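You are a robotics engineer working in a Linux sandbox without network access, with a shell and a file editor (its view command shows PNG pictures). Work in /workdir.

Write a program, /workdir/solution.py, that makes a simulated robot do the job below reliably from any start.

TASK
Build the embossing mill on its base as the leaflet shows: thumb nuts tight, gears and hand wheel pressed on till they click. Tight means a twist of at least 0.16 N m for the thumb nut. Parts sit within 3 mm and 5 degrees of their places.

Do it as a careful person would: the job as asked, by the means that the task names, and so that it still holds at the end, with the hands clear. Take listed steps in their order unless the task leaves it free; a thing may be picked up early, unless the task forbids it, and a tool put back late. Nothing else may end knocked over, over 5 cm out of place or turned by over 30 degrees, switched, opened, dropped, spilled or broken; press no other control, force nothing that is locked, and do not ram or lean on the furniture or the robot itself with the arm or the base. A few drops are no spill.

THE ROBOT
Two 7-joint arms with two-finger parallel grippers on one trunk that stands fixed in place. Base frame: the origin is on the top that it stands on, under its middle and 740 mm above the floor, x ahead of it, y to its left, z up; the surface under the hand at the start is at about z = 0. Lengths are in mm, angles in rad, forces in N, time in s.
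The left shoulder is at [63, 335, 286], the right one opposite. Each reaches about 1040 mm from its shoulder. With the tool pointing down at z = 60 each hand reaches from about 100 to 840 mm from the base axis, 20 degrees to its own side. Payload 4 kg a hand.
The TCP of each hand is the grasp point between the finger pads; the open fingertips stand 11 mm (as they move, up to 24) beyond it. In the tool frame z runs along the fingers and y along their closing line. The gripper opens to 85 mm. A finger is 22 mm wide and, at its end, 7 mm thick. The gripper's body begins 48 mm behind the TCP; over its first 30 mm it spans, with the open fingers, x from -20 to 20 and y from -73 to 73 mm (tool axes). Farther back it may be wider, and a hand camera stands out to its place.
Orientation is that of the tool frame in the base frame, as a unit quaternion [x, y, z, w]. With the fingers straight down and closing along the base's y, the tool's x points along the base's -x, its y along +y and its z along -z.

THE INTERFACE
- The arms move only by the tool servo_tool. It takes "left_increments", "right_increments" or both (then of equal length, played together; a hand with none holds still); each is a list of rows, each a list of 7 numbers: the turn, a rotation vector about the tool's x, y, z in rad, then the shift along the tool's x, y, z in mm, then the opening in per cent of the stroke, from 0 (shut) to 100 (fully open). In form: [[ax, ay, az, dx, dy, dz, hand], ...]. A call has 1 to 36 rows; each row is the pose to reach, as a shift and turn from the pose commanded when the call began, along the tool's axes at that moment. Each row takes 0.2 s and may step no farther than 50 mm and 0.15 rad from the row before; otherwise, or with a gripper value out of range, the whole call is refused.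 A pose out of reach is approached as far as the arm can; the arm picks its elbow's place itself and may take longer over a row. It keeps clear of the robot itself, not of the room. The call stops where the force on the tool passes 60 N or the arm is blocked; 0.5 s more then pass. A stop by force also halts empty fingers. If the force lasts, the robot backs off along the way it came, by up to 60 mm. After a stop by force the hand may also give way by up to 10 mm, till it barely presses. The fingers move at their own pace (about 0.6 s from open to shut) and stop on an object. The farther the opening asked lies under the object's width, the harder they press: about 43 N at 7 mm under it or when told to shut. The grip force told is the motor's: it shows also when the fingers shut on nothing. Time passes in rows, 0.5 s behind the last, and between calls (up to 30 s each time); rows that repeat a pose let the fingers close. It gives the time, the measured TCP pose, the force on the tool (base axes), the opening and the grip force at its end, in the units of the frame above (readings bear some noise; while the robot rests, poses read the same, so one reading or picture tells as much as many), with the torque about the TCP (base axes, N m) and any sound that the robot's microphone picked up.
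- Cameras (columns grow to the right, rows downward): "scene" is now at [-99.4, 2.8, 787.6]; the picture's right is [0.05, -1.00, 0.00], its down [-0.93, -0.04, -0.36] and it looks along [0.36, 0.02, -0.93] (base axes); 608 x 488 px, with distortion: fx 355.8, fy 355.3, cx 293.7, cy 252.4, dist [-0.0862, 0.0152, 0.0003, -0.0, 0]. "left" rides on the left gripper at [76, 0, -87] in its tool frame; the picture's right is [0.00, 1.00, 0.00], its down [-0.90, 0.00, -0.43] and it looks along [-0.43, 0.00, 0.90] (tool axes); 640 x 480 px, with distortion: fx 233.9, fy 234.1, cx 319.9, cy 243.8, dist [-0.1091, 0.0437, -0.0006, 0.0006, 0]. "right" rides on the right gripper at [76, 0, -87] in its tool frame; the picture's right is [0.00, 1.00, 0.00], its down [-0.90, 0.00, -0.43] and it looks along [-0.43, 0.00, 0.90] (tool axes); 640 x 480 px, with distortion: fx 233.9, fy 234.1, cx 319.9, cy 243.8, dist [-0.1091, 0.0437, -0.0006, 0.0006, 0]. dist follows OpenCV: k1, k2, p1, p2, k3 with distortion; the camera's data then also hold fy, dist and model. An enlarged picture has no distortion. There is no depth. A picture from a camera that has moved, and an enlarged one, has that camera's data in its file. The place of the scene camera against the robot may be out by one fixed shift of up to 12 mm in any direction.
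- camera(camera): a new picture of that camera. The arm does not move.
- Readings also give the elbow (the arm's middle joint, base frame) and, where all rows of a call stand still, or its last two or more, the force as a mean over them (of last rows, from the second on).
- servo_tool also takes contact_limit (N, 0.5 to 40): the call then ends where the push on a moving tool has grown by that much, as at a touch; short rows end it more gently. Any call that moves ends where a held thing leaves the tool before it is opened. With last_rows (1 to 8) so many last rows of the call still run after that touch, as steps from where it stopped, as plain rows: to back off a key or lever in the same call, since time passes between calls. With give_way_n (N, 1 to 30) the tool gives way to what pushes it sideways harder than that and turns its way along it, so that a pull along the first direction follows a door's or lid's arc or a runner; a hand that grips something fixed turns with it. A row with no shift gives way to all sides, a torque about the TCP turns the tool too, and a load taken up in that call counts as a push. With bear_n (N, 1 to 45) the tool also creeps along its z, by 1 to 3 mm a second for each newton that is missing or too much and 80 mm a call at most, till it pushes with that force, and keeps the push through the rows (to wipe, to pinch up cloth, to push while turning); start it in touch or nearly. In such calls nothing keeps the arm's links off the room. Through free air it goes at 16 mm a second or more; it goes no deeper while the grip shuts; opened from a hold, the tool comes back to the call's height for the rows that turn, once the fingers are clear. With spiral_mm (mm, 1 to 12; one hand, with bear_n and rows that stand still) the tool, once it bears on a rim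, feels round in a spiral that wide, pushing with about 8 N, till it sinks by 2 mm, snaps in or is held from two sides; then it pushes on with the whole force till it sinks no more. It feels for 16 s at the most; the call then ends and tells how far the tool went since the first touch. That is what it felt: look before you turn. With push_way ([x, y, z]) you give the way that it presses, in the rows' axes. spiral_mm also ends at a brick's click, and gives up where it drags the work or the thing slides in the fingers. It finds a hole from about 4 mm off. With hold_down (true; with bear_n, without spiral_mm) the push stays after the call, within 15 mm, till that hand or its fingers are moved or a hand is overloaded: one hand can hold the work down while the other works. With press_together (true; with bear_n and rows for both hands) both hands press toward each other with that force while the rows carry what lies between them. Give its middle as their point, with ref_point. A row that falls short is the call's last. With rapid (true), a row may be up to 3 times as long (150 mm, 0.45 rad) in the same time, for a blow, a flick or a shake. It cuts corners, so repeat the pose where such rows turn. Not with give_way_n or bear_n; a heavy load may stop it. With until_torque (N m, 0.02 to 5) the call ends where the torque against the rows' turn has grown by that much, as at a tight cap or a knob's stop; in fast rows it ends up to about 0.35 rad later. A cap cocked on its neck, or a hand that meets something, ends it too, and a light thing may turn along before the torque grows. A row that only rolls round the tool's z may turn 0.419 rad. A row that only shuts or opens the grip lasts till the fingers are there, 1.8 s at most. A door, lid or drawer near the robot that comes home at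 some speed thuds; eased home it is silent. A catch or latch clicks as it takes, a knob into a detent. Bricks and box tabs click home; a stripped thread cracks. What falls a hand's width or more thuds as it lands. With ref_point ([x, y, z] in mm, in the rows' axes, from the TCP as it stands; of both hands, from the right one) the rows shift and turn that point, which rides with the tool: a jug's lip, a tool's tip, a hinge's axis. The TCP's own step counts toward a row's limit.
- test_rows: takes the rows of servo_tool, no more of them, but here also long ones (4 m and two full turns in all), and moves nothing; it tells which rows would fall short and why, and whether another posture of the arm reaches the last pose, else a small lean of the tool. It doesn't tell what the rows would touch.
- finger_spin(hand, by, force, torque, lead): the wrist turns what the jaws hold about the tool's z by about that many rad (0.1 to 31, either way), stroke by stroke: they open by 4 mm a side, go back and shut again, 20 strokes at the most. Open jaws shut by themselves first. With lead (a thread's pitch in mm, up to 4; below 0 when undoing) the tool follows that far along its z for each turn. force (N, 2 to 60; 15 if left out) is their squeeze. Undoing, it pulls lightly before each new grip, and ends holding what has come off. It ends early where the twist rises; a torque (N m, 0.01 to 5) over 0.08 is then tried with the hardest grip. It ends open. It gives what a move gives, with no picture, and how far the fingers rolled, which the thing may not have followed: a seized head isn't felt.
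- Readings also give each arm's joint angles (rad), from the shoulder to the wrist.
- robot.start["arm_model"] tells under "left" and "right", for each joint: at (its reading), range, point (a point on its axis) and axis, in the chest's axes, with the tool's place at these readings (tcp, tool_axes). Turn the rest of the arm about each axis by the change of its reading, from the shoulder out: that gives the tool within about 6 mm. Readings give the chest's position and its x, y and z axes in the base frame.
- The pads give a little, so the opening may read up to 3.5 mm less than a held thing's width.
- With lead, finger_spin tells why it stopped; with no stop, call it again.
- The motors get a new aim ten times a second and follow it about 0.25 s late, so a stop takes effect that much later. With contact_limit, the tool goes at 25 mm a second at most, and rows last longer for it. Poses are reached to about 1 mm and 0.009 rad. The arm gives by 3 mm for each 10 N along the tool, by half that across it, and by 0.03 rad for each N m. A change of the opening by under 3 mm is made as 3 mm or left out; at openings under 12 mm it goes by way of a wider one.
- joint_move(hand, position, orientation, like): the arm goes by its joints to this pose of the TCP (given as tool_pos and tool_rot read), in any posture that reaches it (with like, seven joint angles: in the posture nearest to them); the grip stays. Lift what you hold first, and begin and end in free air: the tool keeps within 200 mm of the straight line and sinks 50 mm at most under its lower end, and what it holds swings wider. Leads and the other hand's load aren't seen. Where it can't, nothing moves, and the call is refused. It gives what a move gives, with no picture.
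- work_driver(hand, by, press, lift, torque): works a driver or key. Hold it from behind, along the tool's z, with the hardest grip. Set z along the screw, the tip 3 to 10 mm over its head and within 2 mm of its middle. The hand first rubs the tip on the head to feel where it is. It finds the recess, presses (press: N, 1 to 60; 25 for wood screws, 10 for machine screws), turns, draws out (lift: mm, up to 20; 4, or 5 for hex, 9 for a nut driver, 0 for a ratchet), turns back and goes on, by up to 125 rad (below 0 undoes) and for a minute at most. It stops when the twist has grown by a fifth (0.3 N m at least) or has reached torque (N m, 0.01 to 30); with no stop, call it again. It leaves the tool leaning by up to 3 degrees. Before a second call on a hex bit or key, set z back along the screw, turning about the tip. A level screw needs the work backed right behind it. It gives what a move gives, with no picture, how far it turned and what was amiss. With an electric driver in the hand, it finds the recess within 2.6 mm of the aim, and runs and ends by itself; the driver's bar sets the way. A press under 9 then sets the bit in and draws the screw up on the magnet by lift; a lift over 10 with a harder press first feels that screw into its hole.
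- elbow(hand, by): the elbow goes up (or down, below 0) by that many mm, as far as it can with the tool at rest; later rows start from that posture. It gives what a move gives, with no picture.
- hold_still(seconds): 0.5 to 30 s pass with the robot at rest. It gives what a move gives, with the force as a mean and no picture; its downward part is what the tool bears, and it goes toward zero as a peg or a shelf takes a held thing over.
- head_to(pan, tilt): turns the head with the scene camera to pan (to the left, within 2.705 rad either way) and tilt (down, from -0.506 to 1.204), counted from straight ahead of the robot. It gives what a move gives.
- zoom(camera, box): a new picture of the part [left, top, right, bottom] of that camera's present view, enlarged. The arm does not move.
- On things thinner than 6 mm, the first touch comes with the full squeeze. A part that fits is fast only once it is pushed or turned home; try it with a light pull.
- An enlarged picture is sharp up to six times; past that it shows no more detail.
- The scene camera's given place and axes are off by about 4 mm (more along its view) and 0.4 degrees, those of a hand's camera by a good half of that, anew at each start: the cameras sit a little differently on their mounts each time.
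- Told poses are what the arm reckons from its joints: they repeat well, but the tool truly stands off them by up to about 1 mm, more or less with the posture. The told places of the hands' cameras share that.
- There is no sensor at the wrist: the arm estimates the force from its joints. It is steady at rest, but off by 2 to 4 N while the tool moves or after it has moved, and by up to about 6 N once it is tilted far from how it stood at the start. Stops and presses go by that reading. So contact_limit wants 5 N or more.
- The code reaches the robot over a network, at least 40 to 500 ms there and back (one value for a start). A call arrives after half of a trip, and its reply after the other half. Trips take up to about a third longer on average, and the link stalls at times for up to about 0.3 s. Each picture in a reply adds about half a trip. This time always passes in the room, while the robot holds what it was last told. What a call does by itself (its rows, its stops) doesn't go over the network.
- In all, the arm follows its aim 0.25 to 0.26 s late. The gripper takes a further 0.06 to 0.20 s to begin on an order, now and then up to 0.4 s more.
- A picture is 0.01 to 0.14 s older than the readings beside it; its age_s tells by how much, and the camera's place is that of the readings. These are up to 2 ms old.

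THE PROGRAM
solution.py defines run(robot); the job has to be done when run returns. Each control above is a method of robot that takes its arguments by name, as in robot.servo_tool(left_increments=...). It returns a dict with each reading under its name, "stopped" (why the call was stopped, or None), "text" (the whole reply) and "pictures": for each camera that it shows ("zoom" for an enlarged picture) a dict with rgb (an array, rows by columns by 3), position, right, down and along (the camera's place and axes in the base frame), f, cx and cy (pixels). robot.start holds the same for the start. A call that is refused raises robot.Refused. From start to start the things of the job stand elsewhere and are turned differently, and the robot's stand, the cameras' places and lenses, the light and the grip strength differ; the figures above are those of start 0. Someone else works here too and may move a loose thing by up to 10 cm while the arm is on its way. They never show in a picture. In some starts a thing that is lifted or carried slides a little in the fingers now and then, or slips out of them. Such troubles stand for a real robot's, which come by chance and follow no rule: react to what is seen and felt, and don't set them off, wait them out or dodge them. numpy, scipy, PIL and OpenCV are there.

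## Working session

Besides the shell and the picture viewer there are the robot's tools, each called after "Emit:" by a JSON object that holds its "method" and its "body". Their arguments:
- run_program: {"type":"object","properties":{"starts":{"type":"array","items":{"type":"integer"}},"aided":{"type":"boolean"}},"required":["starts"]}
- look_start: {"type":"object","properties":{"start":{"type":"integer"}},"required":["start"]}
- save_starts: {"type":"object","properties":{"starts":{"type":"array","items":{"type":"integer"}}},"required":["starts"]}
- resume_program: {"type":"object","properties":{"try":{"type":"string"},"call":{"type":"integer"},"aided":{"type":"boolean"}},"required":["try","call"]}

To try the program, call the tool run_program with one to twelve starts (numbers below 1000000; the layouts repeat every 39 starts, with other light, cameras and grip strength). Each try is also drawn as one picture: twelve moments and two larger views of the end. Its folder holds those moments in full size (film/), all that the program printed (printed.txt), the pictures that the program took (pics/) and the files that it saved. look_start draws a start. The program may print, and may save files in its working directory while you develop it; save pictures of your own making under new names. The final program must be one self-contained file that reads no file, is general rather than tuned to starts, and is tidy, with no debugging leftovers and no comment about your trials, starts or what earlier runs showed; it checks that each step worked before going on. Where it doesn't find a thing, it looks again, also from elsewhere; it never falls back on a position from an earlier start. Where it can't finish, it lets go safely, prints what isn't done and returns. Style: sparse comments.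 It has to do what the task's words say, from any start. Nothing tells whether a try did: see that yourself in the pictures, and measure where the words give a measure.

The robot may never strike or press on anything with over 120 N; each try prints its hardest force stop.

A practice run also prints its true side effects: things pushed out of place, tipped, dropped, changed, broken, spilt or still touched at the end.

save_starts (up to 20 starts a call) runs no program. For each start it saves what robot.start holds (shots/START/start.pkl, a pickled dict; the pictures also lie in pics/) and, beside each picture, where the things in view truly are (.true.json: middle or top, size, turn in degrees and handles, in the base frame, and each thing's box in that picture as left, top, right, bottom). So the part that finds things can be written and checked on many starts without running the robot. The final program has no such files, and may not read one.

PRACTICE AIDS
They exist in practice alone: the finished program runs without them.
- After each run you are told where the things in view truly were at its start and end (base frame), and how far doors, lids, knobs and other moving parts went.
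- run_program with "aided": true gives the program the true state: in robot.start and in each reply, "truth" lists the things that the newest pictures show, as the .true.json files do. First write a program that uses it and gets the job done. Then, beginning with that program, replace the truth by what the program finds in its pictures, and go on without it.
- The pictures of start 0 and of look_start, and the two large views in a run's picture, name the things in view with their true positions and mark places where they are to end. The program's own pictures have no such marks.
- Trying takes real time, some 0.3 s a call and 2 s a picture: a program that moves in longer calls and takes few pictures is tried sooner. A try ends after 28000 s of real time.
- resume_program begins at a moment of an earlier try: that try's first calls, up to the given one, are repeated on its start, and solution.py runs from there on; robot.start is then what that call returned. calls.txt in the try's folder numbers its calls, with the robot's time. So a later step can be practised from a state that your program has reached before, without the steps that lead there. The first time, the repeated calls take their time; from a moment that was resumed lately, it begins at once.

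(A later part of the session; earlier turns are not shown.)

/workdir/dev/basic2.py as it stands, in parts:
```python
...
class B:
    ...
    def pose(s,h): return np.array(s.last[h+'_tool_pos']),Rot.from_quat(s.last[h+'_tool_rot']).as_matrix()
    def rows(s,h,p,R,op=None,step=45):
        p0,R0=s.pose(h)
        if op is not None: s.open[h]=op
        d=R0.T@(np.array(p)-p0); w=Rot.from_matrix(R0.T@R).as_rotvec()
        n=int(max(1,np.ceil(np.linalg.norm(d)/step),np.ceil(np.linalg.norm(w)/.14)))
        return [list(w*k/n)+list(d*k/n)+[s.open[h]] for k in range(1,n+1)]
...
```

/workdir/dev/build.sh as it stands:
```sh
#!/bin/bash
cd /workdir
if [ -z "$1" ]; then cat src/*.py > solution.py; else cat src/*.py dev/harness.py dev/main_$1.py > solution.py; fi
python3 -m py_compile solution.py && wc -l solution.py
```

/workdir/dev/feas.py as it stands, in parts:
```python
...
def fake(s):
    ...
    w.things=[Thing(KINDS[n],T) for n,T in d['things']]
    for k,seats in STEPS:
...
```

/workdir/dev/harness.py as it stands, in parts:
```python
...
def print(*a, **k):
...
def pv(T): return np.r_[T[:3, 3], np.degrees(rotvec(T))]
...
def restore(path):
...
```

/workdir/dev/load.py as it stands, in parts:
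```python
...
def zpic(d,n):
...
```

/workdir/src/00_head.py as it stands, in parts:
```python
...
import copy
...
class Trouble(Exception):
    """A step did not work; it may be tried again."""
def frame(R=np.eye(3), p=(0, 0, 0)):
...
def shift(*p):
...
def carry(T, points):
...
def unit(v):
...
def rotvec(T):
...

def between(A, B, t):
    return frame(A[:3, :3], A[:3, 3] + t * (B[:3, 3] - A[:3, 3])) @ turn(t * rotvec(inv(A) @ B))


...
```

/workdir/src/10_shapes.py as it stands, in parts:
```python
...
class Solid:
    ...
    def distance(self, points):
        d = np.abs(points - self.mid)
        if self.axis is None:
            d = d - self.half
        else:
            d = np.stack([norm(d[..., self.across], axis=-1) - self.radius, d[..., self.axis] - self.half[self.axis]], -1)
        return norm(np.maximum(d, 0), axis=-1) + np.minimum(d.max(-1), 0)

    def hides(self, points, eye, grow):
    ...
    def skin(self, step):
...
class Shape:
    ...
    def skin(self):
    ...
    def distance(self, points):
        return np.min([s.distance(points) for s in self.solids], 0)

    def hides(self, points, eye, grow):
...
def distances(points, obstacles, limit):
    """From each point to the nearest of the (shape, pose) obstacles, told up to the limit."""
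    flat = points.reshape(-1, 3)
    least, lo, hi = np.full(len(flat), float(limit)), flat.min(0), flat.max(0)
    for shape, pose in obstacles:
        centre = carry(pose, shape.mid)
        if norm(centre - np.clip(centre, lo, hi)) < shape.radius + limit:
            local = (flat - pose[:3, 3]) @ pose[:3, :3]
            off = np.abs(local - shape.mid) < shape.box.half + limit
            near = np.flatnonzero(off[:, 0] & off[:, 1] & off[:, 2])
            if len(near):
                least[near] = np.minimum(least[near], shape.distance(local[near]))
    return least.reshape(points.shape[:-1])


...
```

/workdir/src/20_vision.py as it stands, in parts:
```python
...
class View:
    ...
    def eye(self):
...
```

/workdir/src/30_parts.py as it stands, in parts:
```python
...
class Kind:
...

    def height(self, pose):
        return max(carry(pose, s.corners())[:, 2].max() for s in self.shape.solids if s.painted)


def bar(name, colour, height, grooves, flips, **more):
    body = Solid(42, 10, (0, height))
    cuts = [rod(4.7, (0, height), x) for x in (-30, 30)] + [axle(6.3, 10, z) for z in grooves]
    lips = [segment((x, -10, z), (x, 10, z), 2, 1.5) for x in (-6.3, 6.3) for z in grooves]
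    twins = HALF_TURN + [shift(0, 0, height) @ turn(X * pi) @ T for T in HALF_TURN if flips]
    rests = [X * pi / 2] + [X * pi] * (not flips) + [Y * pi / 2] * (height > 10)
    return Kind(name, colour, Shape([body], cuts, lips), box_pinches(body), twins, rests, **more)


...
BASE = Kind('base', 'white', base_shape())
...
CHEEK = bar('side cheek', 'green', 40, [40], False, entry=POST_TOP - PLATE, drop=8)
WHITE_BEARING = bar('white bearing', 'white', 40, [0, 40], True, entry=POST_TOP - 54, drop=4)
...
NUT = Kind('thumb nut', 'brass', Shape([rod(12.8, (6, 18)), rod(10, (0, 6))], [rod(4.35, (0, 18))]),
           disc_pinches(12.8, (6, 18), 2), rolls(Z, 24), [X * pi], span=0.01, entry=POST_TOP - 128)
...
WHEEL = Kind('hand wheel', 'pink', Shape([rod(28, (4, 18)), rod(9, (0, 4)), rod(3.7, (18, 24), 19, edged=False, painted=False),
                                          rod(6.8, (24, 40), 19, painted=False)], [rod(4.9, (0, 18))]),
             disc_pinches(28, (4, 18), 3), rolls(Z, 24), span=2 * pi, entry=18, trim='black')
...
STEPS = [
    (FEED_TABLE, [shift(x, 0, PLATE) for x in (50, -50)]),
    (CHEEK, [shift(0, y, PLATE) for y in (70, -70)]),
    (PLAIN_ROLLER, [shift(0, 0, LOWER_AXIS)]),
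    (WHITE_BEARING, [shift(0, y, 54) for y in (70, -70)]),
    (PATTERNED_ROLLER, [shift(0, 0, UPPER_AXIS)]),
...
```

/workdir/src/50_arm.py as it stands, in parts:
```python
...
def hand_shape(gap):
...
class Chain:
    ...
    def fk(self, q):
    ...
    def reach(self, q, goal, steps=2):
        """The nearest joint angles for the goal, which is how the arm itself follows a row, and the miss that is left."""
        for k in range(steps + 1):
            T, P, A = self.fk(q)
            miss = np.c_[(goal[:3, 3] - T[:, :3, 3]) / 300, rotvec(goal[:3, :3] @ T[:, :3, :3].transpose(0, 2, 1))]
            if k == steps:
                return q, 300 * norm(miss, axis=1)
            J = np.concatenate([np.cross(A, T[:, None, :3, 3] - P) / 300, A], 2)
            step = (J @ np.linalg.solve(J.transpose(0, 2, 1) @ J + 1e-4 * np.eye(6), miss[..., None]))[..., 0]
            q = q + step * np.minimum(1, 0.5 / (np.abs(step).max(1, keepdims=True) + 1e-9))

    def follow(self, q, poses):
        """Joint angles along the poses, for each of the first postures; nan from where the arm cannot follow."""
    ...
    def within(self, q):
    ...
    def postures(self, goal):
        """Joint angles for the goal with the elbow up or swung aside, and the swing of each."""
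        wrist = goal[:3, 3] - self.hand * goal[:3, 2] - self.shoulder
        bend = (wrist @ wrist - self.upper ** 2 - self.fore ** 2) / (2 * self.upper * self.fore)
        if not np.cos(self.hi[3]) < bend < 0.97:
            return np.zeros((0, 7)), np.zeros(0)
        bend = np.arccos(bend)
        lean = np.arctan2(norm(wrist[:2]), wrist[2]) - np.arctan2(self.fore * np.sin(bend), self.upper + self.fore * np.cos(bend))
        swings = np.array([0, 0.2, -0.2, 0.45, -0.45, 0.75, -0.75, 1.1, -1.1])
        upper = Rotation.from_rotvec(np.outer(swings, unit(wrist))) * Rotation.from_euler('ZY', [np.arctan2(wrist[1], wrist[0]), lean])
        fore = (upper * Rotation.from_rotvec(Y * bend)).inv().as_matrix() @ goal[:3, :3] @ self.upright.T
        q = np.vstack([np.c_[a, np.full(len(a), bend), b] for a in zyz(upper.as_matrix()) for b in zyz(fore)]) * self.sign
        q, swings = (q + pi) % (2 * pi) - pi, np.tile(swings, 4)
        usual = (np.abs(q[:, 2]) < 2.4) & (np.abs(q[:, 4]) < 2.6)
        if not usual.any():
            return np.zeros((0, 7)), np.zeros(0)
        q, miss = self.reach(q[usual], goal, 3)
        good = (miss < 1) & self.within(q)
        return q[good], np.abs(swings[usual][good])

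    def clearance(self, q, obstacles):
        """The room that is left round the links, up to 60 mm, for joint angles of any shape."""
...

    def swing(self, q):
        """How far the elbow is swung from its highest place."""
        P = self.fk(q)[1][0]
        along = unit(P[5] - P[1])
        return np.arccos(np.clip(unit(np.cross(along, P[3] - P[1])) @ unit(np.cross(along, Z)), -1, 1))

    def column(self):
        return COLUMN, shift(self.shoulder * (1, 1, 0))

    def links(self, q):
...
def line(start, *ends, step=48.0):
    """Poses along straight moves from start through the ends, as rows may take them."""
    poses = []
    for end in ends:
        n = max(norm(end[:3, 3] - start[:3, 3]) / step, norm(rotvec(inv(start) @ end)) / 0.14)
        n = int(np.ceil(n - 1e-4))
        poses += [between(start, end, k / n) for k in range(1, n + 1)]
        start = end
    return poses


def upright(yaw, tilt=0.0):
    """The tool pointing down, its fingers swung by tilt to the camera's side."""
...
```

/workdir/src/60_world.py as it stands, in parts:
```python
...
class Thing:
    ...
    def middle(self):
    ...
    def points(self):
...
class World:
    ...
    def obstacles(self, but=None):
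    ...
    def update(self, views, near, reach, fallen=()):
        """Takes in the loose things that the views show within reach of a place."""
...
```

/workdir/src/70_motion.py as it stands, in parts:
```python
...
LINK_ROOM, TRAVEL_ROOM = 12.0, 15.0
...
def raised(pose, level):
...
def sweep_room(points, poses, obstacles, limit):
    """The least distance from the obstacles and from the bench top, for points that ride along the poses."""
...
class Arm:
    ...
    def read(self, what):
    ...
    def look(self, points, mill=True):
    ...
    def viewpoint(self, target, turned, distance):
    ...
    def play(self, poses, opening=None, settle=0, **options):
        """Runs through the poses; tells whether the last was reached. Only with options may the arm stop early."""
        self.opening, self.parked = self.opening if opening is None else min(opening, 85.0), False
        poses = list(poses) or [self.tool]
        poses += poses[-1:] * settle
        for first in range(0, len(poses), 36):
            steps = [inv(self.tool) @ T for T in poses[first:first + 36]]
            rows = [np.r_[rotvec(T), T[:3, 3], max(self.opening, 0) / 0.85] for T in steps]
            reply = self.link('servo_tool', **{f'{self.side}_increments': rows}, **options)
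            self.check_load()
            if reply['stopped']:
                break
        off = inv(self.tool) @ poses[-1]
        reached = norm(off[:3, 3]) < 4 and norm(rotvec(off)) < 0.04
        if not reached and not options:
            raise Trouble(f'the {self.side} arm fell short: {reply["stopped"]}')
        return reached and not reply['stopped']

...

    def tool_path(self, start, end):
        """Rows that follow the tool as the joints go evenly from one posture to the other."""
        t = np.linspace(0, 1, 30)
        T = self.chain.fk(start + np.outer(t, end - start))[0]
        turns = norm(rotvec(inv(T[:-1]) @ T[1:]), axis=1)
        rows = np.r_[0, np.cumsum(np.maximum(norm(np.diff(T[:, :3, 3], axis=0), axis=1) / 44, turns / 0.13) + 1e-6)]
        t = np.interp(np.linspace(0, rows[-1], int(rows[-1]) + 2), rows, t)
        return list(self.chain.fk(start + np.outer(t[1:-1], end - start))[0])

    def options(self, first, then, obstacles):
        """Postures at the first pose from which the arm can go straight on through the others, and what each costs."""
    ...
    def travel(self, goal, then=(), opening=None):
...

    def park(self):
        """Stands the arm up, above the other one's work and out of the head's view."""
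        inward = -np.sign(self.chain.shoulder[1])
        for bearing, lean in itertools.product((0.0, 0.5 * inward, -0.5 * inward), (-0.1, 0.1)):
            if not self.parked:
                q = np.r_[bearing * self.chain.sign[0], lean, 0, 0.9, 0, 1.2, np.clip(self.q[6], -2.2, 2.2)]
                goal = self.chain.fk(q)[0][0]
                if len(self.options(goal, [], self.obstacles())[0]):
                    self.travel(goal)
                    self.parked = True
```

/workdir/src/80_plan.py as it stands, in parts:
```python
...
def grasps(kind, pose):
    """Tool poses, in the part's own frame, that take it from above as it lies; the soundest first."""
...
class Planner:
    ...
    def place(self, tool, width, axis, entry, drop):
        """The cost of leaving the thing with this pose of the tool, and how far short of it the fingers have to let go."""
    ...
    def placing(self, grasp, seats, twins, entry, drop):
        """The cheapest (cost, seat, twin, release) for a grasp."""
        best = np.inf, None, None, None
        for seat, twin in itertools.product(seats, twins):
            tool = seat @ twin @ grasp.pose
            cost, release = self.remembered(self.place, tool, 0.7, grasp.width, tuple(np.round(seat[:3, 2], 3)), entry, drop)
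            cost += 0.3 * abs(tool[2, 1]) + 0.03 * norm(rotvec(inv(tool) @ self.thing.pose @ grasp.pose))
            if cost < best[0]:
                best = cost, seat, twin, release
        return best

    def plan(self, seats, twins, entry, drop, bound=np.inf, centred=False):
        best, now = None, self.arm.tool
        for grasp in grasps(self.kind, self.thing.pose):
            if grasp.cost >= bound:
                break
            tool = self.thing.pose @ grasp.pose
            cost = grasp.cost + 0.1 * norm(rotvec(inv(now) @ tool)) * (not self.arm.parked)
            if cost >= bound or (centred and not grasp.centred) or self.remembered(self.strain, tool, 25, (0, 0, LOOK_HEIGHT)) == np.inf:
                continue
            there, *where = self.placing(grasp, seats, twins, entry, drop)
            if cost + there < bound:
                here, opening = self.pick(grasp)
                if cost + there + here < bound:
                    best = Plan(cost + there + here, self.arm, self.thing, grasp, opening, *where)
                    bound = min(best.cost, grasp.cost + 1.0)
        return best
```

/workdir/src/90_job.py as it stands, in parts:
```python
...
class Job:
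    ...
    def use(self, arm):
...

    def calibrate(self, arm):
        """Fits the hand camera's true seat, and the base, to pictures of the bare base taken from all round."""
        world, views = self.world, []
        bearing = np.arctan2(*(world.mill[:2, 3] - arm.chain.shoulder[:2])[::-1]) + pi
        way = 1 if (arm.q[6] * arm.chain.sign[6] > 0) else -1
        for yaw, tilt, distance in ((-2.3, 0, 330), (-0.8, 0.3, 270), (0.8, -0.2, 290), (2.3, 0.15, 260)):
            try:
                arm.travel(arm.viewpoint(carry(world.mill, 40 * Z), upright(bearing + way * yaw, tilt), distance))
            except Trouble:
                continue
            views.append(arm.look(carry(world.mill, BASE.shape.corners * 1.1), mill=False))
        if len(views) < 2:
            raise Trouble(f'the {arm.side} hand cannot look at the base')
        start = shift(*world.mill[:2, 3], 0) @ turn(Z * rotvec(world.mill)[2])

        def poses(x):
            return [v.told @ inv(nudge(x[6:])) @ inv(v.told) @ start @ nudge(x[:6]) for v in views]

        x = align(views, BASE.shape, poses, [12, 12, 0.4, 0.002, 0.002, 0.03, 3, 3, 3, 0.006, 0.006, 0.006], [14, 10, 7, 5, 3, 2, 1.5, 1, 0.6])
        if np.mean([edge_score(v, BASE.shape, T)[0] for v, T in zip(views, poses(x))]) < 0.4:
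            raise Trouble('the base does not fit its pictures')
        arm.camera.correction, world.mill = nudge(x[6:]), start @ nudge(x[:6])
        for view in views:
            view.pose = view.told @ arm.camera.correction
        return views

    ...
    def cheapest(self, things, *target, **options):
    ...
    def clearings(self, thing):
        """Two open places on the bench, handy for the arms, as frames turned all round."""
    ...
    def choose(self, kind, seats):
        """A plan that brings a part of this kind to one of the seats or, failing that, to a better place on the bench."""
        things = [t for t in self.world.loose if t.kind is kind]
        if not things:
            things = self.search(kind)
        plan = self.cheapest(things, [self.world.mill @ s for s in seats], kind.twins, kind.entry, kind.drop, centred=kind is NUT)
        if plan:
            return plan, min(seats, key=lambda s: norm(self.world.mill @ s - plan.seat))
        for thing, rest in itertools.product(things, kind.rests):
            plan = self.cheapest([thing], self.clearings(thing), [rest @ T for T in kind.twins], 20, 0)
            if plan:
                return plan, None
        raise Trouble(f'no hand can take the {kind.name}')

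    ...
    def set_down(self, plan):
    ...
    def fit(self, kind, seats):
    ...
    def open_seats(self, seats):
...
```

```bash
cd /workdir && python3 - <<'E'
p='/workdir/src/30_parts.py'; s=open(p).read()
s=s.replace("rests = [X * pi / 2] + [X * pi] * (not flips) + [Y * pi / 2] * (height > 10)","rests = [Y * pi / 2, X * pi / 2] + [X * pi] * (not flips)")
s=s.replace('''    def height(self, pose):
''','''    def rest_of(self, pose):
        return int(np.argmax([max((rest @ T)[2, :3] @ pose[2, :3] for T in self.twins) for rest in self.rests]))

    def height(self, pose):
''')
open(p,'w').write(s)
p='/workdir/src/90_job.py'; s=open(p).read()
s=s.replace('''        for thing, rest in itertools.product(things, kind.rests):
            plan = self.cheapest([thing], self.clearings(thing), [rest @ T for T in kind.twins], 20, 0)
            if plan:
                return plan, None
''','''        for thing in things:
            now = kind.rest_of(thing.pose)
            for rest in range(2) if now < 2 else (0, 1, now):
                plan = self.cheapest([thing], self.clearings(thing), [kind.rests[rest] @ T for T in kind.twins], 20, 0)
                if plan:
                    return plan, None
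''')
s=s.replace("for rest in range(2) if now < 2 else (0, 1, now):","for rest in sorted({0, min(now, 1), now}):")
open(p,'w').write(s)
p='/workdir/src/80_plan.py'; s=open(p).read()
s=s.replace('''        best, now = None, self.arm.tool
        for grasp in grasps(self.kind, self.thing.pose):
            if grasp.cost >= bound:
                break
            tool = self.thing.pose @ grasp.pose
''','''        best, now = None, self.arm.tool
        ups = np.array([(seat @ twin)[2, :3] for seat in seats for twin in twins])
        for grasp in grasps(self.kind, self.thing.pose):
            if grasp.cost >= bound:
                break
            if not ((ups @ grasp.pose[:3, 2] < 0.05) & (np.abs(ups @ grasp.pose[:3, 1]) < 0.75)).any():
                continue
            tool = self.thing.pose @ grasp.pose
''')
open(p,'w').write(s)
E
dev/build.sh steps
```

```text
1553 solution.py
```

Emit:
{"method": "resume_program", "body": {"try": "012_start17", "call": 116}}

```text
start 17: the program ran to its end; ended at 319 s after 8 calls; force stops 0; side effects: mill middle1 is still touched; picture: runs/014_start17/film.png
truly, at the start (base frame, mm): side cheek middle [197.0, -59.0, 20.0], turned 6.0 degrees; side cheek middle [149.0, 90.0, 20.0], turned -100.0 degrees; white bearing middle [188.0, 453.0, 20.0], turned 83.0 degrees; white bearing middle [412.0, 471.0, 20.0], turned 25.0 degrees; black bearing middle [315.0, 201.0, 9.0], turned 28.0 degrees; black bearing middle [385.0, 168.0, 9.0], turned -2.0 degrees; pressure pad middle [292.0, 342.0, 4.0], turned -51.0 degrees; pressure pad middle [238.0, 182.0, 4.0], turned 166.0 degrees; feed table middle [553.0, 436.0, 28.0], turned 24.0 degrees; feed table middle [408.0, 352.0, 28.0], turned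 6.0 degrees; plain roller middle [432.0, 1.0, 22.0], turned -173.0 degrees; patterned roller middle [504.0, 13.0, 22.0], turned -174.0 degrees; top bridge middle [527.0, -367.0, 16.0], turned 40.0 degrees; thumb nut middle [198.0, -161.0, 9.0], turned 80.0 degrees; thumb nut middle [380.0, -264.0, 9.0], turned -35.0 degrees; thumb nut middle [307.0, -155.0, 9.0], turned -67.0 degrees
truly, at the end (base frame, mm): side cheek middle [297.0, 80.0, 34.0], turned -90.0 degrees; side cheek middle [297.0, -60.0, 34.0], turned -90.0 degrees; white bearing middle [188.0, 453.0, 20.0], turned 83.0 degrees; white bearing middle [662.0, 418.0, 478.0], turned -68.0 degrees; black bearing middle [315.0, 201.0, 9.0], turned 28.0 degrees; black bearing middle [385.0, 168.0, 9.0], turned -2.0 degrees; pressure pad middle [292.0, 342.0, 4.0], turned -51.0 degrees; pressure pad middle [238.0, 182.0, 4.0], turned 166.0 degrees; feed table middle [348.0, 11.0, 42.0], turned 90.0 degrees; feed table middle [248.0, 11.0, 42.0], turned 90.0 degrees; plain roller middle [297.0, -4.0, 54.0], turned 180.0 degrees; patterned roller middle [504.0, 13.0, 22.0], turned -173.0 degrees; top bridge middle [527.0, -367.0, 16.0], turned 40.0 degrees; thumb nut middle [198.0, -161.0, 9.0], turned 80.0 degrees; thumb nut middle [380.0, -264.0, 9.0], turned -35.0 degrees; thumb nut middle [307.0, -155.0, 9.0], turned -67.0 degrees
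EXC
```

```bash
cd /workdir && dev/l 014
```

```text
[116 0s r0] ===== 6 white bearing
[116 0s r1] choose ('white bearing', 'left', 0.59, 'grasp', ([ 0.01, 0. , 44.58, 180. , 0. , -0.02]), 'tilt', 0, 'open', (36.0), 'rel', 0.0, ([ 0., 70., 54.])) (0.5s)
[117 307s r4] servo_tool left 19 {} [409.0, 472.1, 129.2] gap 37.6 F [0.9, -0.4, 1.7] 
[118 307s r5] update 15 [('white bearing', 411.4, 470.9, 20.4, 115, 1.62)]
[118 307s r6] choose ('white bearing', 'left', 0.04, 'grasp', ([ -0.02, 0. , 44.59, 180. , -0. , 0.07]), 'tilt', 0, 'open', (36.0), 'rel', 0.0, ([ 0., 70., 54.])) (0.3s)
[119 309s r7] servo_tool left 2 {} [410.8, 470.5, 71.3] gap 38.1 F [1.3, 0.4, 0.9] 
[120 311s r8] servo_tool left 1 {'contact_limit': 9} [411.5, 470.4, 45.2] gap 37.6 F [0.8, -0.1, 1.6] 
[121 312s r9] servo_tool left 1 {'contact_limit': 40} [411.6, 470.4, 45.5] gap 20.0 F [1.0, 0.0, 1.2] 
[122 314s r12] servo_tool left 5 {} [412.2, 470.1, 250.0] gap 20.0 F [1.3, -0.8, 0.8] 
[123 319s r21] joint_move left 0 {'like': ([-1.26, 0.16, -1.35, 1.8 , -1.96, -0.4 , 1.68])} [639.8, 411.6, 488.8] gap 20.0 F [0.7, -0.9, -0.1] 
[123 319s r21] text: 
[123 319s r21] REFUSED joint_move was refused: it found no way there; nothing moved
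[123 319s r21] Traceback (most recent call last):
 File "solution.py", line 875, in __call__
 reply = getattr(self.robot, control)(**{k: np.as(v).tolist() for k, v in arguments.items()})
 ~~~~~~~~~~~~^^
Refused: it found no way there; nothing moved

During handling of the above exception, another exception occurred:

Traceback (most recent call last):
 File "solution.py", line 1551, in run
 job.fit(kind, job.open_seats(seats)); save(job, f'p{n}')
 ~~~~~~~^^^^^^^^^^^^^^^^^^^^^^^^^^^^^
 File "solution.py", line 1461, in fit
 self.insert(plan, seat)
 ~~~~~~~~~~~^^^^^^^^^^^^
 File "solution.py", line 1420, in insert
 arm.travel(tool_at(kind.entry + HOVER), [tool_at(plan.release)])
 ~~~~~~~~~~^^^^^^^^^^^^^^^^^^^^^^^^^^^^^^^^^^^^^^^^^^^^^^^^^^^^^^
 File "solution.py", line 1046, in travel
 self.link('joint_move', hand=self.side, position=T[:3, 3], orientation=Rotation.from_matrix(T[:3, :3]).as_quat(), like=q)
 ~~~~~~~~~^^^^^^^^^^^^^^^^^^^^^^^^^^^^^^^^^^^^^^^^^^^^^^^^^^^^^^^^^^^^^^^^^^^^^^^^^^^^^^^^^^^^^^^^^^^^^^^^^^^^^^^^^^^^^^^^
 File "solution.py", line 1489, in _logged
 try: r = _call(self, control, **arguments)
 ~~~~~^^^^^^^^^^^^^^^^^^^^^^^^^^^^
 File "solution.py", line 877, in __call__
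 raise Trouble(f'{control} was refused: {refusal}')
<run_path>.Trouble: joint_move was refused: it found no way there; nothing moved
```

```bash
cd /workdir && cat > dev/t5.py <<'E'
exec(open('/workdir/dev/load.py').read())
job=restore('/workdir/runs/012_start17/p5.ck'); p=zpic('runs/014_start17',118); job.link.readings.update(p['readings'])
arm=job.arms[0]; ch=arm.chain
print(ch.lo,ch.hi,ch.sign); print('q',arm.q,'swing',ch.swing(arm.q)); 
print('other',job.arms[1].q)
th=[t for t in job.world.loose if t.kind is WHITE_BEARING][0]
plan,seat=job.choose(WHITE_BEARING,STEPS[3][1])
goal=job.world.mill@seat@shift(0,0,99)@plan.twin@plan.grasp.pose; end=shift(0,0,-99)@goal
print(pv(goal))
Q,c=arm.options(raised(goal,250),[goal,end],arm.obstacles())
for q,k in sorted(zip(Q.tolist(),c),key=lambda a:a[1]): print(np.array(q),round(k,2))
start=raised(arm.tool,250); rise=ch.follow(arm.q,line(arm.tool,start))[0]
for q in Q[np.argsort(c+0.5*np.abs(Q-rise[-1]).max(1))[:4]]:
    over=line(start,*arm.tool_path(rise[-1],q),raised(goal,250))
    tr=ch.follow(rise[-1],over+line(raised(goal,250),goal,end))[0]
    print(q,len(over),'->',tr[len(over)],ch.clearance(tr,arm.obstacles()).round())
E
OMP_NUM_THREADS=1 python3 dev/t5.py
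```

```text
[-3.05 -2.2  -3.05  0.03 -3.05 -2.04 -3.05] [3.05 2.2  3.05 2.53 3.05 2.04 3.05] [-1.  1.  1.  1.  1.  1.  1.]
q [-0.93  0.53 -0.76  1.98 -2.65 -0.82  1.03] swing 0.38980392144183734
other [ 1.09 -0.18  0.69  0.91  0.44  1.25 -2.41]
[116 0s r0] choose ('white bearing', 'left', 0.55, 'grasp', array([  0.01,   0.  ,  44.58, 180.  ,   0.  ,  -0.02]), 'tilt', 0, 'open', np.float64(36.0), 'rel', 0.0, array([ 0., 70., 54.])) (0.5s)
[ 296.77   80.39  198.29   -0.07 -179.82   -0.06]
[ 0.81  0.15  0.    1.89 -0.    1.1   2.34] 0.0
[ 1.51  0.18  0.84  1.91 -0.15  1.12  2.52] 0.2
[ 0.13  0.24 -0.82  1.87  0.19  1.12  2.12] 0.2
[-1.7  -0.23 -2.3   1.87 -0.19  1.13  2.61] 0.21
[-0.13  0.4  -1.26  1.86  0.41  1.19  1.88] 0.45
[-0.19  0.59 -1.52  1.86  0.61  1.31  1.64] 0.75
[-0.19  0.59 -1.52  1.86 -2.53 -1.3  -1.5 ] 0.75
[-0.15  0.82 -1.75  1.86  0.8   1.5   1.39] 1.1
[-0.15  0.82 -1.75  1.86 -2.34 -1.5  -1.75] 1.1
[ 1.91  0.53  1.63  1.91  2.59 -1.31 -0.11] 1.24
[-1.34 -0.55 -1.58  1.86  2.57 -1.32 -0.09] 1.37
[ 1.86  0.78  1.85  1.91  2.4  -1.52  0.14] 1.5
[-1.36 -0.78 -1.35  1.86  2.38 -1.52  0.15] 1.51
[-1.36 -0.78 -1.35  1.86 -0.76  1.52 -2.99] 1.9
[ 1.86  0.77  1.85  1.91 -0.74  1.52 -3.  ] 1.9
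[ 0.81  0.15  0.    1.89 -0.    1.1   2.34] 42 -> [nan nan nan nan nan nan nan] [60. 60. 60. 60. 60. 60. 60. 60. 60. 60. 60. 60. 60. 60. 60. 60. 60. 60. 60. 60. 60. 60. 60. 60. 60. 60. 60. -1. -1. -1. -1. -1. -1. -1. -1. -1. -1. -1. -1. -1. -1. -1. -1. -1. -1. -1. -1. -1.]
[-1.7  -0.23 -2.3   1.87 -0.19  1.13  2.61] 42 -> [nan nan nan nan nan nan nan] [60. 60. 60. 60. 60. 60. 60. 60. 60. 60. 60. 60. 60. 60. 60. 60. 60. 60. 60. 60. -1. -1. -1. -1. -1. -1. -1. -1. -1. -1. -1. -1. -1. -1. -1. -1. -1. -1. -1. -1. -1. -1. -1. -1. -1. -1. -1. -1.]
[ 1.51  0.18  0.84  1.91 -0.15  1.12  2.52] 41 -> [nan nan nan nan nan nan nan] [60. 60. 60. 60. 60. 60. 60. 60. 60. 60. 60. 60. 60. 60. 60. 60. 60. 60. 60. 60. 60. 60. 60. 60. 60. 60. 60. -1. -1. -1. -1. -1. -1. -1. -1. -1. -1. -1. -1. -1. -1. -1. -1. -1. -1. -1. -1.]
[ 0.13  0.24 -0.82  1.87  0.19  1.12  2.12] 42 -> [ 0.22  0.22 -0.7   1.87  0.15  1.11  2.17] [60. 60. 60. 60. 60. 60. 60. 60. 60. 60. 60. 60. 60. 60. 60. 60. 60. 60. 60. 60. 60. 60. 60. 60. 60. 60. 60. 60. 60. 60. 60. 60. 60. 60. 60. 60. 60. 60. 60. 60. 60. 60. 60. 60. 60. 60. 60. 60.]
```

```bash
cd /workdir && cat > dev/dry.py <<'E'
# kinematic dry run of the whole job on a layout
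exec(open('/workdir/dev/feas.py').read().split("if __name__")[0])
import io, random
VERB='-v' in sys.argv
if not VERB: _LOG=io.StringIO()
class Fake:
    class Refused(Exception): pass
    def __init__(s,job): s.job=job; s.rows=0; s.notes=[]; s.width=None
    def out(s,arm,q,gap=None,stopped=None):
        T=arm.chain.fk(q)[0][0]; r={f'{arm.side}_joint angles':q.tolist(),f'{arm.side}_tool_pos':T[:3,3].round(2).tolist(),f'{arm.side}_tool_rot':Rotation.from_matrix(T[:3,:3]).as_quat().tolist(),'stopped':stopped,'text':'','time_s':s.rows*0.2}
        if gap is not None: r[f'{arm.side}_finger_gap']=round(gap,1)
        return r
    def servo_tool(s,left_increments=None,right_increments=None,**o):
        arm=s.job.arms[left_increments is None]; rows=np.array(left_increments or right_increments); q=arm.q[None]; T0=arm.tool; stopped=None; track=[]
        for r in rows:
            G=T0@frame(Rotation.from_rotvec(r[:3]).as_matrix(),r[3:6]); A=arm.chain.fk(q)[0][0]
            for t in (0.5,1):
                q,miss=arm.chain.reach(q,between(A,G,t))
            if (q>arm.chain.hi).any() or (q<arm.chain.lo).any() or miss[0]>3: stopped='limit'; q=np.clip(q,arm.chain.lo,arm.chain.hi); s.notes.append('LIMIT'); break
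            track.append(q[0]); s.rows+=1
        s.rows+=3
        if track:
            c=arm.chain.clearance(np.array(track),arm.obstacles()).min()
            if c<3: s.notes.append(f'link{c:.0f}')
        gap=rows[-1,6]*0.85
        if s.width and gap<s.width-3 and (arm.load is not None or len(rows)==1): gap=s.width
        return s.out(arm,q[0],gap,stopped)
    def joint_move(s,hand,position,orientation,like):
        arm=s.job.arms[hand=='right']; s.notes.append('JM'); return s.out(arm,np.array(like))
    def elbow(s,hand,by):
        arm=s.job.arms[hand=='right']; q=arm.q[None]; T=arm.tool; s.rows+=8; s.notes.append('e')
        for _ in range(60):
            _,P,A=arm.chain.fk(q); J=np.c_[np.cross(A[0],T[:3,3]-P[0])/300,A[0]].T; n=np.linalg.svd(J)[2][-1]*0.04
            c=[arm.chain.reach(q+k*n,T)[0] for k in (1,-1)]; z=[arm.chain.fk(x)[1][0,3,2] for x in c]; k=int(np.argmax(z))
            if z[k]<P[0,3,2]+0.05 or not arm.chain.within(c[k])[0]: break
            q=c[k]
        return s.out(arm,q[0])
Arm.look=lambda *a,**k:None
def _insp(self,arm,place,radius=120,fallen=()):
    self.fresh=[t for t in self.world.loose if norm((t.middle-place)[:2])<radius]
    for t in self.fresh: t.score=1.5
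    return self.fresh
Job.inspect=_insp; Job.sight_load=lambda s,a:0.8; Job.sight_mill=lambda s,a:s.world.mill; Job.offset=lambda s,a,t:(0.8,np.eye(4))
exec(open('/workdir/dev/dry_patch.py').read())
_ch=Job.choose
def _ch2(self,*a):
    r=_ch(self,*a); self.link.robot.width=r[0].grasp.width; self.lastplan=r; return r
Job.choose=_ch2
def dry(s,prep=None):
    job=fake(s); w=job.world; f=job.link.robot=Fake(job); out=[]; T0=time.time()
    for t in w.things: t.score=1.3
    for a in job.arms: a.parked=False
    try:
        for arm in reversed(job.arms): job.use(arm); n=len(list(job.circle(arm))); out.append(f'c{n}')
        job.arms[0].park()
    except Trouble as e: out.append(f'**prep {e}**')
    out+=f.notes; f.notes=[]
    if prep: prep(job)
    for kind,seats in STEPS:
        for _ in seats:
            t0=time.time(); r0=f.rows; n=[0]; sd=job.set_down
            def sd2(p): n[0]+=1; Job.set_down(job,p)
            job.set_down=sd2
            try:
                job.fit(kind,job.open_seats(seats)); p=job.lastplan[0]; tilt=np.degrees(np.arccos(np.clip(-(p.seat@p.twin@p.grasp.pose)[2,2],-1,1)))
                out.append(f'{kind.name.split()[0][:4]}:{p.arm.side[0]}'+(f't{tilt:.0f}' if tilt>1 else '')+(f'r{p.release:.0f}' if p.release else '')+'+'*n[0])
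            except Trouble as e:
                th=[t for t in w.loose if t.kind is kind][0]; out.append(f'**{kind.name}{"(made)"*hasattr(th,"made")} {th.middle[:2].round()} {e}**')
                if VERB: traceback.print_exc()
                th.seat=job.open_seats(seats)[0]; th.pose=w.mill@th.seat
                for a in job.arms: a.load=None
            if f.notes: out[-1]+='['+','.join(f.notes)+']'; f.notes=[]
            if time.time()-t0>8: out[-1]+=f'({time.time()-t0:.0f}s)'
    print(s,f'{time.time()-T0:.0f}s {f.rows*0.2:.0f}sim',' '.join(out),flush=True)
if __name__=='__main__':
    for s in [int(a) for a in sys.argv[1:] if a[0]!='-']: dry(s)
E
echo > dev/dry_patch.py
python3 - <<'E'
p='/workdir/src/90_job.py'; s=open(p).read()
s=s.replace('''    def calibrate(self, arm):
        """Fits the hand camera's true seat, and the base, to pictures of the bare base taken from all round."""
        world, views = self.world, []
        bearing = np.arctan2(*(world.mill[:2, 3] - arm.chain.shoulder[:2])[::-1]) + pi
        way = 1 if (arm.q[6] * arm.chain.sign[6] > 0) else -1
        for yaw, tilt, distance in ((-2.3, 0, 330), (-0.8, 0.3, 270), (0.8, -0.2, 290), (2.3, 0.15, 260)):
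            try:
                arm.travel(arm.viewpoint(carry(world.mill, 40 * Z), upright(bearing + way * yaw, tilt), distance))
            except Trouble:
                continue
            views.append(arm.look(carry(world.mill, BASE.shape.corners * 1.1), mill=False))
        if len(views) < 2:
''','''    def circle(self, arm):
        """Pictures of the bare base from all round."""
        mill = self.world.mill
        bearing = np.arctan2(*(mill[:3, 3] - arm.chain.shoulder)[1::-1]) + pi
        way = 1 if (arm.q[6] * arm.chain.sign[6] > 0) else -1
        for yaw, tilt, distance in ((-2.3, 0, 330), (-0.8, 0.3, 270), (0.8, -0.2, 290), (2.3, 0.15, 260)):
            try:
                arm.travel(arm.viewpoint(carry(mill, 40 * Z), upright(bearing + way * yaw, tilt), distance))
            except Trouble:
                continue
            yield arm.look(carry(mill, BASE.shape.corners * 1.1), mill=False)

    def calibrate(self, arm):
        """Fits the hand camera's true seat, and the base, to that hand's pictures."""
        world, views = self.world, list(self.circle(arm))
        if len(views) < 2:
''')
open(p,'w').write(s)
E
export OMP_NUM_THREADS=1; python3 -m cProfile -o /tmp/p.prof dev/dry.py 17; python3 -c "
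import pstats; pstats.Stats('/tmp/p.prof').sort_stats('cumtime').print_stats(45)" | cut -c1-150 | tail -50
```

```text
17 187s 424sim c4 c4 feed:l feed:l side:l(16s) side:l+(62s) plai:lr21(17s) whit:l[JM,JM] whit:l+ patt:l blac:lr9(16s) blac:lr9 pres:r pres:rt10 top:r thum:r(14s) thum:r(9s) thum:l **thumb nut [ 137. -346.] the left arm has no free way**(10s) yell:rt80 blue:rt80 hand:rt80
   List reduced from 2408 to 45 due to restriction <45>

   ncalls  tottime  percall  cumtime  percall filename:lineno(function)
    392/1    0.005    0.000  187.473  187.473 {built-in method builtins.exec}
        1    0.000    0.000  187.473  187.473 dev/dry.py:1(<module>)
        1    0.001    0.001  187.103  187.103 dev/dry.py:49(dry)
       20    0.000    0.000  186.488    9.324 /workdir/src/90_job.py:270(fit)
       22    0.002    0.000  183.716    8.351 /workdir/src/90_job.py:163(take)
       43    0.000    0.000  180.438    4.196 dev/dry.py:46(_ch2)
       43    0.001    0.000  180.438    4.196 <string>:53(g)
       43    0.001    0.000  180.415    4.196 /workdir/src/90_job.py:103(choose)
       48    0.009    0.000  180.391    3.758 /workdir/src/90_job.py:84(cheapest)
      140    0.749    0.005  180.374    1.288 /workdir/src/80_plan.py:110(plan)
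161913/144619    0.787    0.000  147.899    0.001 /workdir/src/80_plan.py:51(remembered)
     6621    1.251    0.000  141.679    0.021 /workdir/src/80_plan.py:99(placing)
    19085    0.282    0.000  129.936    0.007 /workdir/src/80_plan.py:85(place)
    26181    0.215    0.000  122.885    0.005 /workdir/src/70_motion.py:58(sweep_room)
    31197   50.291    0.002  122.685    0.004 /workdir/src/10_shapes.py:127(distances)
    25944    0.609    0.000  122.062    0.005 /workdir/src/80_plan.py:63(room)
  2677049   51.429    0.000   51.429    0.000 {method 'reduce' of 'numpy.ufunc' objects}
    43050    0.221    0.000   38.907    0.001 /workdir/src/10_shapes.py:112(distance)
   347146    7.874    0.000   38.082    0.000 /workdir/src/10_shapes.py:16(distance)
     6459    0.120    0.000   33.864    0.005 /workdir/src/70_motion.py:142(options)
     6387    0.029    0.000   33.611    0.005 /workdir/src/80_plan.py:57(strain)
   449788    0.194    0.000   29.564    0.000 {method 'max' of 'numpy.ndarray' objects}
    24123    2.040    0.000   24.696    0.001 /workdir/src/50_arm.py:61(reach)
   302190    5.324    0.000   22.149    0.000 /workdir/src/00_head.py:46(rotvec)
     4837    0.306    0.000   16.256    0.003 /workdir/src/50_arm.py:72(follow)
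   144242    0.075    0.000   12.552    0.000 {method 'min' of 'numpy.ndarray' objects}
      752    0.012    0.000    9.845    0.013 /workdir/src/80_plan.py:67(pick)
     6459    0.659    0.000    9.060    0.001 /workdir/src/50_arm.py:89(postures)
    84426    7.611    0.000    9.021    0.000 /workdir/src/50_arm.py:49(fk)
     5011    0.355    0.000    7.465    0.001 /workdir/src/50_arm.py:109(clearance)
      140    2.819    0.020    7.018    0.050 /workdir/src/80_plan.py:12(grasps)
  1022319    6.111    0.000    6.273    0.000 /workdir/src/00_head.py:38(carry)
       57    0.002    0.000    5.650    0.099 /workdir/src/70_motion.py:184(travel)
       57    0.014    0.000    3.570    0.063 /workdir/src/70_motion.py:151(route)
      222    0.009    0.000    2.992    0.013 /workdir/src/70_motion.py:103(play)
      230    0.003    0.000    2.814    0.012 <string>:16(_logged)
```

```bash
cd /workdir && python3 - <<'E'
p='/workdir/src/10_shapes.py'; s=open(p).read()
s=s.replace('''        d = np.abs(points - self.mid)
        if self.axis is None:
            d = d - self.half
        else:
            d = np.stack([norm(d[..., self.across], axis=-1) - self.radius, d[..., self.axis] - self.half[self.axis]], -1)
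        return norm(np.maximum(d, 0), axis=-1) + np.minimum(d.max(-1), 0)
''','''        d = [np.abs(points[..., i] - self.mid[i]) for i in range(3)]
        if self.axis is None:
            d = [v - h for v, h in zip(d, self.half)]
        else:
            d = [np.sqrt(sum(d[i] ** 2 for i in self.across)) - self.radius, d[self.axis] - self.half[self.axis]]
        return np.sqrt(sum(np.maximum(v, 0) ** 2 for v in d)) + np.minimum(functools.reduce(np.maximum, d), 0)
''')
s=s.replace('''        return np.min([s.distance(points) for s in self.solids], 0)
''','''        return functools.reduce(np.minimum, (s.distance(points) for s in self.solids))
''')
s=s.replace('''    flat = points.reshape(-1, 3)
    least, lo, hi = np.full(len(flat), float(limit)), flat.min(0), flat.max(0)
    for shape, pose in obstacles:
        centre = carry(pose, shape.mid)
        if norm(centre - np.clip(centre, lo, hi)) < shape.radius + limit:
            local = (flat - pose[:3, 3]) @ pose[:3, :3]
            off = np.abs(local - shape.mid) < shape.box.half + limit
            near = np.flatnonzero(off[:, 0] & off[:, 1] & off[:, 2])
            if len(near):
                least[near] = np.minimum(least[near], shape.distance(local[near]))
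    return least.reshape(points.shape[:-1])
''','''    flat = np.ascontiguousarray(points.reshape(-1, 3).T)
    least, lo, hi = np.full(flat.shape[1], float(limit)), flat.min(1), flat.max(1)
    poses = np.array([pose for _, pose in obstacles]).reshape(-1, 4, 4)
    mids, halves = (np.array([getattr(shape.box, a) for shape, _ in obstacles]).reshape(-1, 3, 1) for a in ('mid', 'half'))
    centres, extents = poses[:, :3, 3] + (poses[:, :3, :3] @ mids)[..., 0], (np.abs(poses[:, :3, :3]) @ halves)[..., 0] + limit
    for i in np.flatnonzero(((centres + extents > lo) & (centres - extents < hi)).all(1)):
        local = poses[i, :3, :3].T @ (flat - poses[i, :3, 3:])
        x, y, z = np.abs(local - mids[i]) < halves[i] + limit
        near = np.flatnonzero(x & y & z)
        if len(near):
            least[near] = np.minimum(least[near], obstacles[i][0].distance(local[:, near].T))
    return least.reshape(points.shape[:-1])
''')
open(p,'w').write(s)
E
export OMP_NUM_THREADS=1; python3 -m cProfile -o /tmp/p.prof dev/dry.py 17; python3 -c "
import pstats; pstats.Stats('/tmp/p.prof').sort_stats('tottime').print_stats(16)" | cut -c1-150 | tail -20; python3 -c "
exec(open('dev/load.py').read()); print(len(hand_shape(27).skin), len(grasps(CHEEK,np.eye(4))),len(grasps(NUT,np.eye(4))),len(grasps(WHEEL,np.eye(4))))"
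```

```text
17 83s 424sim c4 c4 feed:l feed:l side:l side:l+(20s) plai:lr21 whit:l[JM,JM] whit:l+ patt:l blac:lr9 blac:lr9 pres:r pres:rt10 top:r thum:r thum:r thum:l **thumb nut [ 137. -346.] the left arm has no free way**(8s) yell:rt80 blue:rt80 hand:rt80

   ncalls  tottime  percall  cumtime  percall filename:lineno(function)
    84426    7.806    0.000    9.235    0.000 /workdir/src/50_arm.py:49(fk)
   347161    6.105    0.000   10.655    0.000 /workdir/src/10_shapes.py:16(distance)
    31197    5.659    0.000   19.722    0.001 /workdir/src/10_shapes.py:127(distances)
   302190    5.164    0.000   22.036    0.000 /workdir/src/00_head.py:46(rotvec)
    56844    3.666    0.000    3.678    0.000 /workdir/src/00_head.py:38(carry)
      140    2.948    0.021    7.267    0.052 /workdir/src/80_plan.py:12(grasps)
  1678095    2.687    0.000    2.687    0.000 {method 'reduce' of 'numpy.ufunc' objects}
    24123    2.083    0.000   24.985    0.001 /workdir/src/50_arm.py:61(reach)
  1095820    1.993    0.000    1.993    0.000 /workdir/src/10_shapes.py:22(<genexpr>)
   639997    1.669    0.000    4.186    0.000 {built-in method builtins.sum}


8666 348 4478 4486
```

```bash
cd /workdir && python3 - <<'E'
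p='/workdir/src/00_head.py'; s=open(p).read()
s=s.replace('''def between(''','''def angle(A, B):
    """By how much two poses are turned against each other."""
    return np.arccos(np.clip(((A[..., :3, :3] * B[..., :3, :3]).sum((-1, -2)) - 1) / 2, -1, 1))


def apart(A, B):
    return norm(A[..., :3, 3] - B[..., :3, 3], axis=-1)


def between(''')
open(p,'w').write(s)
p='/workdir/src/50_arm.py'; s=open(p).read()
s=s.replace('''            miss = np.c_[(goal[:3, 3] - T[:, :3, 3]) / 300, rotvec(goal[:3, :3] @ T[:, :3, :3].transpose(0, 2, 1))]
''','''            R = goal[:3, :3] @ T[:, :3, :3].transpose(0, 2, 1)
            miss = np.hstack([(goal[:3, 3] - T[:, :3, 3]) / 300, (R[:, [2, 0, 1], [1, 2, 0]] - R[:, [1, 2, 0], [2, 0, 1]]) / 2])
''')
s=s.replace('''            J = np.concatenate([np.cross(A, T[:, None, :3, 3] - P) / 300, A], 2)
''','''            arms, i, j = (T[:, None, :3, 3] - P) / 300, [1, 2, 0], [2, 0, 1]
            J = np.concatenate([A[..., i] * arms[..., j] - A[..., j] * arms[..., i], A], 2)
''')
s=s.replace('''        """Joint angles for the goal with the elbow up or swung aside, and the swing of each."""''','''        """Joint angles for the goal with the elbow up or swung aside."""''')
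s=s.replace('''            return np.zeros((0, 7)), np.zeros(0)
        bend = np''','''            return np.zeros((0, 7))
        bend = np''')
s=s.replace('''        q, swings = (q + pi) % (2 * pi) - pi, np.tile(swings, 4)
        usual = (np.abs(q[:, 2]) < 2.4) & (np.abs(q[:, 4]) < 2.6)
        if not usual.any():
            return np.zeros((0, 7)), np.zeros(0)
        q, miss = self.reach(q[usual], goal, 3)
        good = (miss < 1) & self.within(q)
        return q[good], np.abs(swings[usual][good])
''','''        q = (q + pi) % (2 * pi) - pi
        q, miss = self.reach(q[(np.abs(q[:, 2]) < 2.2) & (np.abs(q[:, 4]) < 2.2)], goal)
        return q[(miss < 1) & self.within(q)]
''')
s=s.replace('''    def swing(self, q):
        """How far the elbow is swung from its highest place."""
        P = self.fk(q)[1][0]
        along = unit(P[5] - P[1])
        return np.arccos(np.clip(unit(np.cross(along, P[3] - P[1])) @ unit(np.cross(along, Z)), -1, 1))
''','''    def swing(self, q):
        """How far the elbow is swung from its highest place."""
        P = self.fk(q)[1]
        along = P[:, 5] - P[:, 1]
        return np.arccos(np.clip((unit(np.cross(along, P[:, 3] - P[:, 1])) * unit(np.cross(along, Z))).sum(1), -1, 1))

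    def awkward(self, q):
        return self.swing(q) + np.maximum(np.abs(q) - (2.5, 1.8, 1.5, 2.35, 1.3, 1.85, 2.3), 0) @ (1, 1, 0.5, 2, 1, 2, 1)
''')
s=s.replace("norm(rotvec(inv(start) @ end)) / 0.14)","angle(start, end) / 0.14)").replace("max(norm(end[:3, 3] - start[:3, 3]) / step,","max(apart(start, end) / step,")
open(p,'w').write(s)
p='/workdir/src/70_motion.py'; s=open(p).read()
a=s.index('    def tool_path('); b=s.index('    def park(')
s=s[:a]+'''    def tool_path(self, *postures):
        """Rows that follow the tool as the joints go evenly through the postures."""
        q = np.vstack([np.linspace(a, b, 25) for a, b in zip(postures, postures[1:])])
        T = self.chain.fk(q)[0]
        rows = np.r_[0, np.cumsum(np.maximum(apart(T[:-1], T[1:]) / 44, angle(T[:-1], T[1:]) / 0.13) + 1e-6)]
        at = np.linspace(0, rows[-1], int(rows[-1]) + 2)
        return list(self.chain.fk(np.stack([np.interp(at, rows, joint) for joint in q.T], 1))[0][1:-1])

    def options(self, first, then, obstacles):
        """Postures at the first pose from which the arm can go straight on through the others, and what each costs."""
        q = self.chain.postures(first)
        if not len(q):
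            return q, np.zeros(0)
        track = self.chain.follow(q, line(first, *then, step=60))
        room = self.chain.clearance(track, obstacles).min(1)
        free = room > LINK_ROOM
        return q[free], self.chain.awkward(track[free, -1]) + np.maximum(45 - room[free], 0) / 40

    def ways(self, goal, then, body, obstacles):
        """Ways up, over and down that keep the hand free: the direct ones, then ones with a detour."""
        chain, solid, rng, levels = self.chain, obstacles + [self.chain.column()], np.random.default_rng(0), []
        for level in (0, 150, 200, 250, 320, 420):
            start, end = raised(self.tool, level), raised(goal, level)
            if 0 < level < min(self.tool[2, 3], goal[2, 3]) or min(sweep_room(body, [start, end], solid, 20)) < TRAVEL_ROOM:
                continue
            q = chain.follow(self.q, line(self.tool, start))[0, -1]
            postures, costs = self.options(end, [goal, *then], obstacles)
            if len(postures) and not np.isnan(q).any():
                order = np.argsort(costs + 0.3 * np.abs(postures - q).max(1))[:4]
                levels.append((start, q, end, postures[order]))
                for posture in postures[order]:
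                    yield start, [q, posture], end
        for (start, q, end, postures), _ in zip(itertools.cycle(levels), range(120)):
            posture = postures[rng.integers(len(postures))]
            detour = (q + posture) / 2 + rng.normal((0, -0.2, 0, -0.3, 0, 0.2, 0), (0.5, 0.25, 0.5, 0.25, 0.6, 0.5, 0.6))
            yield start, [q, np.clip(detour, chain.lo + 0.3, chain.hi - 0.3), posture], end

    def route(self, goal, then, gap):
        """Rows to the goal that keep the hand and the links free and leave the moves after it open."""
        chain, obstacles, found = self.chain, self.obstacles(), []
        body = np.vstack([hand_shape(round(g)).skin[::5] for g in {self.gap, gap}])
        if self.load is not None:
            body = np.vstack([body, carry(self.held, self.load.kind.shape.skin[::3])])
        least = np.clip(chain.clearance(self.q, obstacles) - 2, -0.5, LINK_ROOM)
        for start, postures, end in self.ways(goal, then, body, obstacles):
            over = line(start, *self.tool_path(*postures), end)
            if min(sweep_room(body, over + [end], obstacles + [chain.column()], 20)) < TRAVEL_ROOM:
                continue
            poses = line(self.tool, start) + over + line(end, goal)
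            track = chain.follow(self.q, poses + line(goal, *then, step=60))[0]
            if chain.clearance(track, obstacles).min() > least:
                found.append((chain.awkward(track[-1:])[0] + len(poses) / 40, poses))
                if chain.awkward(track[-1:]) < chain.awkward(postures[-1][None]) + 0.6 or len(found) > 5:
                    break
        if not found:
            raise Trouble(f'the {self.side} arm has no free way')
        return min(found, key=lambda f: f[0])[1]

    def travel(self, goal, then=(), opening=None):
        self.play(self.route(goal, then, opening or self.gap), opening, settle=2)

'''+s[b:]
s=s.replace('''        off = inv(self.tool) @ poses[-1]
        reached = norm(off[:3, 3]) < 4 and norm(rotvec(off)) < 0.04
''','''        reached = apart(self.tool, poses[-1]) < 4 and angle(self.tool, poses[-1]) < 0.04
''')
open(p,'w').write(s)
p='/workdir/src/80_plan.py'; s=open(p).read()
s=s.replace("norm(rotvec(inv(tool) @ self.thing.pose @ grasp.pose))","angle(tool, self.thing.pose @ grasp.pose)").replace("norm(rotvec(inv(now) @ tool))","angle(now, tool)")
open(p,'w').write(s)
E
export OMP_NUM_THREADS=1; (python3 dev/dry.py 17 5 & python3 dev/dry.py 12 0; wait)
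```

```text
12 51s 420sim c4 c4 feed:l feed:l side:l side:l+ plai:lr21 whit:l whit:l patt:l blac:rr9 blac:rt10r12 pres:r pres:lt45r2 top:lt10 thum:l thum:l thum:l thum:l yell:rt81 blue:rt62 hand:rt71
17 67s 421sim c4 c4 feed:l feed:l side:r side:l+(14s) plai:rr21 whit:l whit:l+ patt:l blac:lr9 blac:lr9 pres:r pres:rt10 top:r thum:r thum:r thum:l **thumb nut [ 137. -346.] the left arm has no free way** yell:rt85 blue:rt80 hand:rt80(9s)
5 49s 388sim c4 c4 feed:l feed:l side:l side:rr8 plai:rr21 whit:l whit:l patt:l blac:lr9 blac:rr9 pres:r pres:r top:r thum:r thum:r thum:l thum:l+ yell:rt81 **blue gear [ 156. -198.] the right arm has no free way** hand:rt76(8s)
0 119s 434sim c4 c4 feed:r feed:rt10r1 side:r side:r+ plai:rt10r22 whit:l **white bearing [-133.  101.] the left arm has no free way** patt:l blac:rr9 blac:lr9 pres:lt10 pres:r top:r thum:r thum:l thum:r+ thum:l+(62s) yell:rt90 blue:rt73 hand:rt73
```

```bash
cd /workdir
cat dev/cfg.txt; dev/build.sh steps
```

```text
dict(upto=13, **{'from':'012_start17/p5'})
1565 solution.py
```

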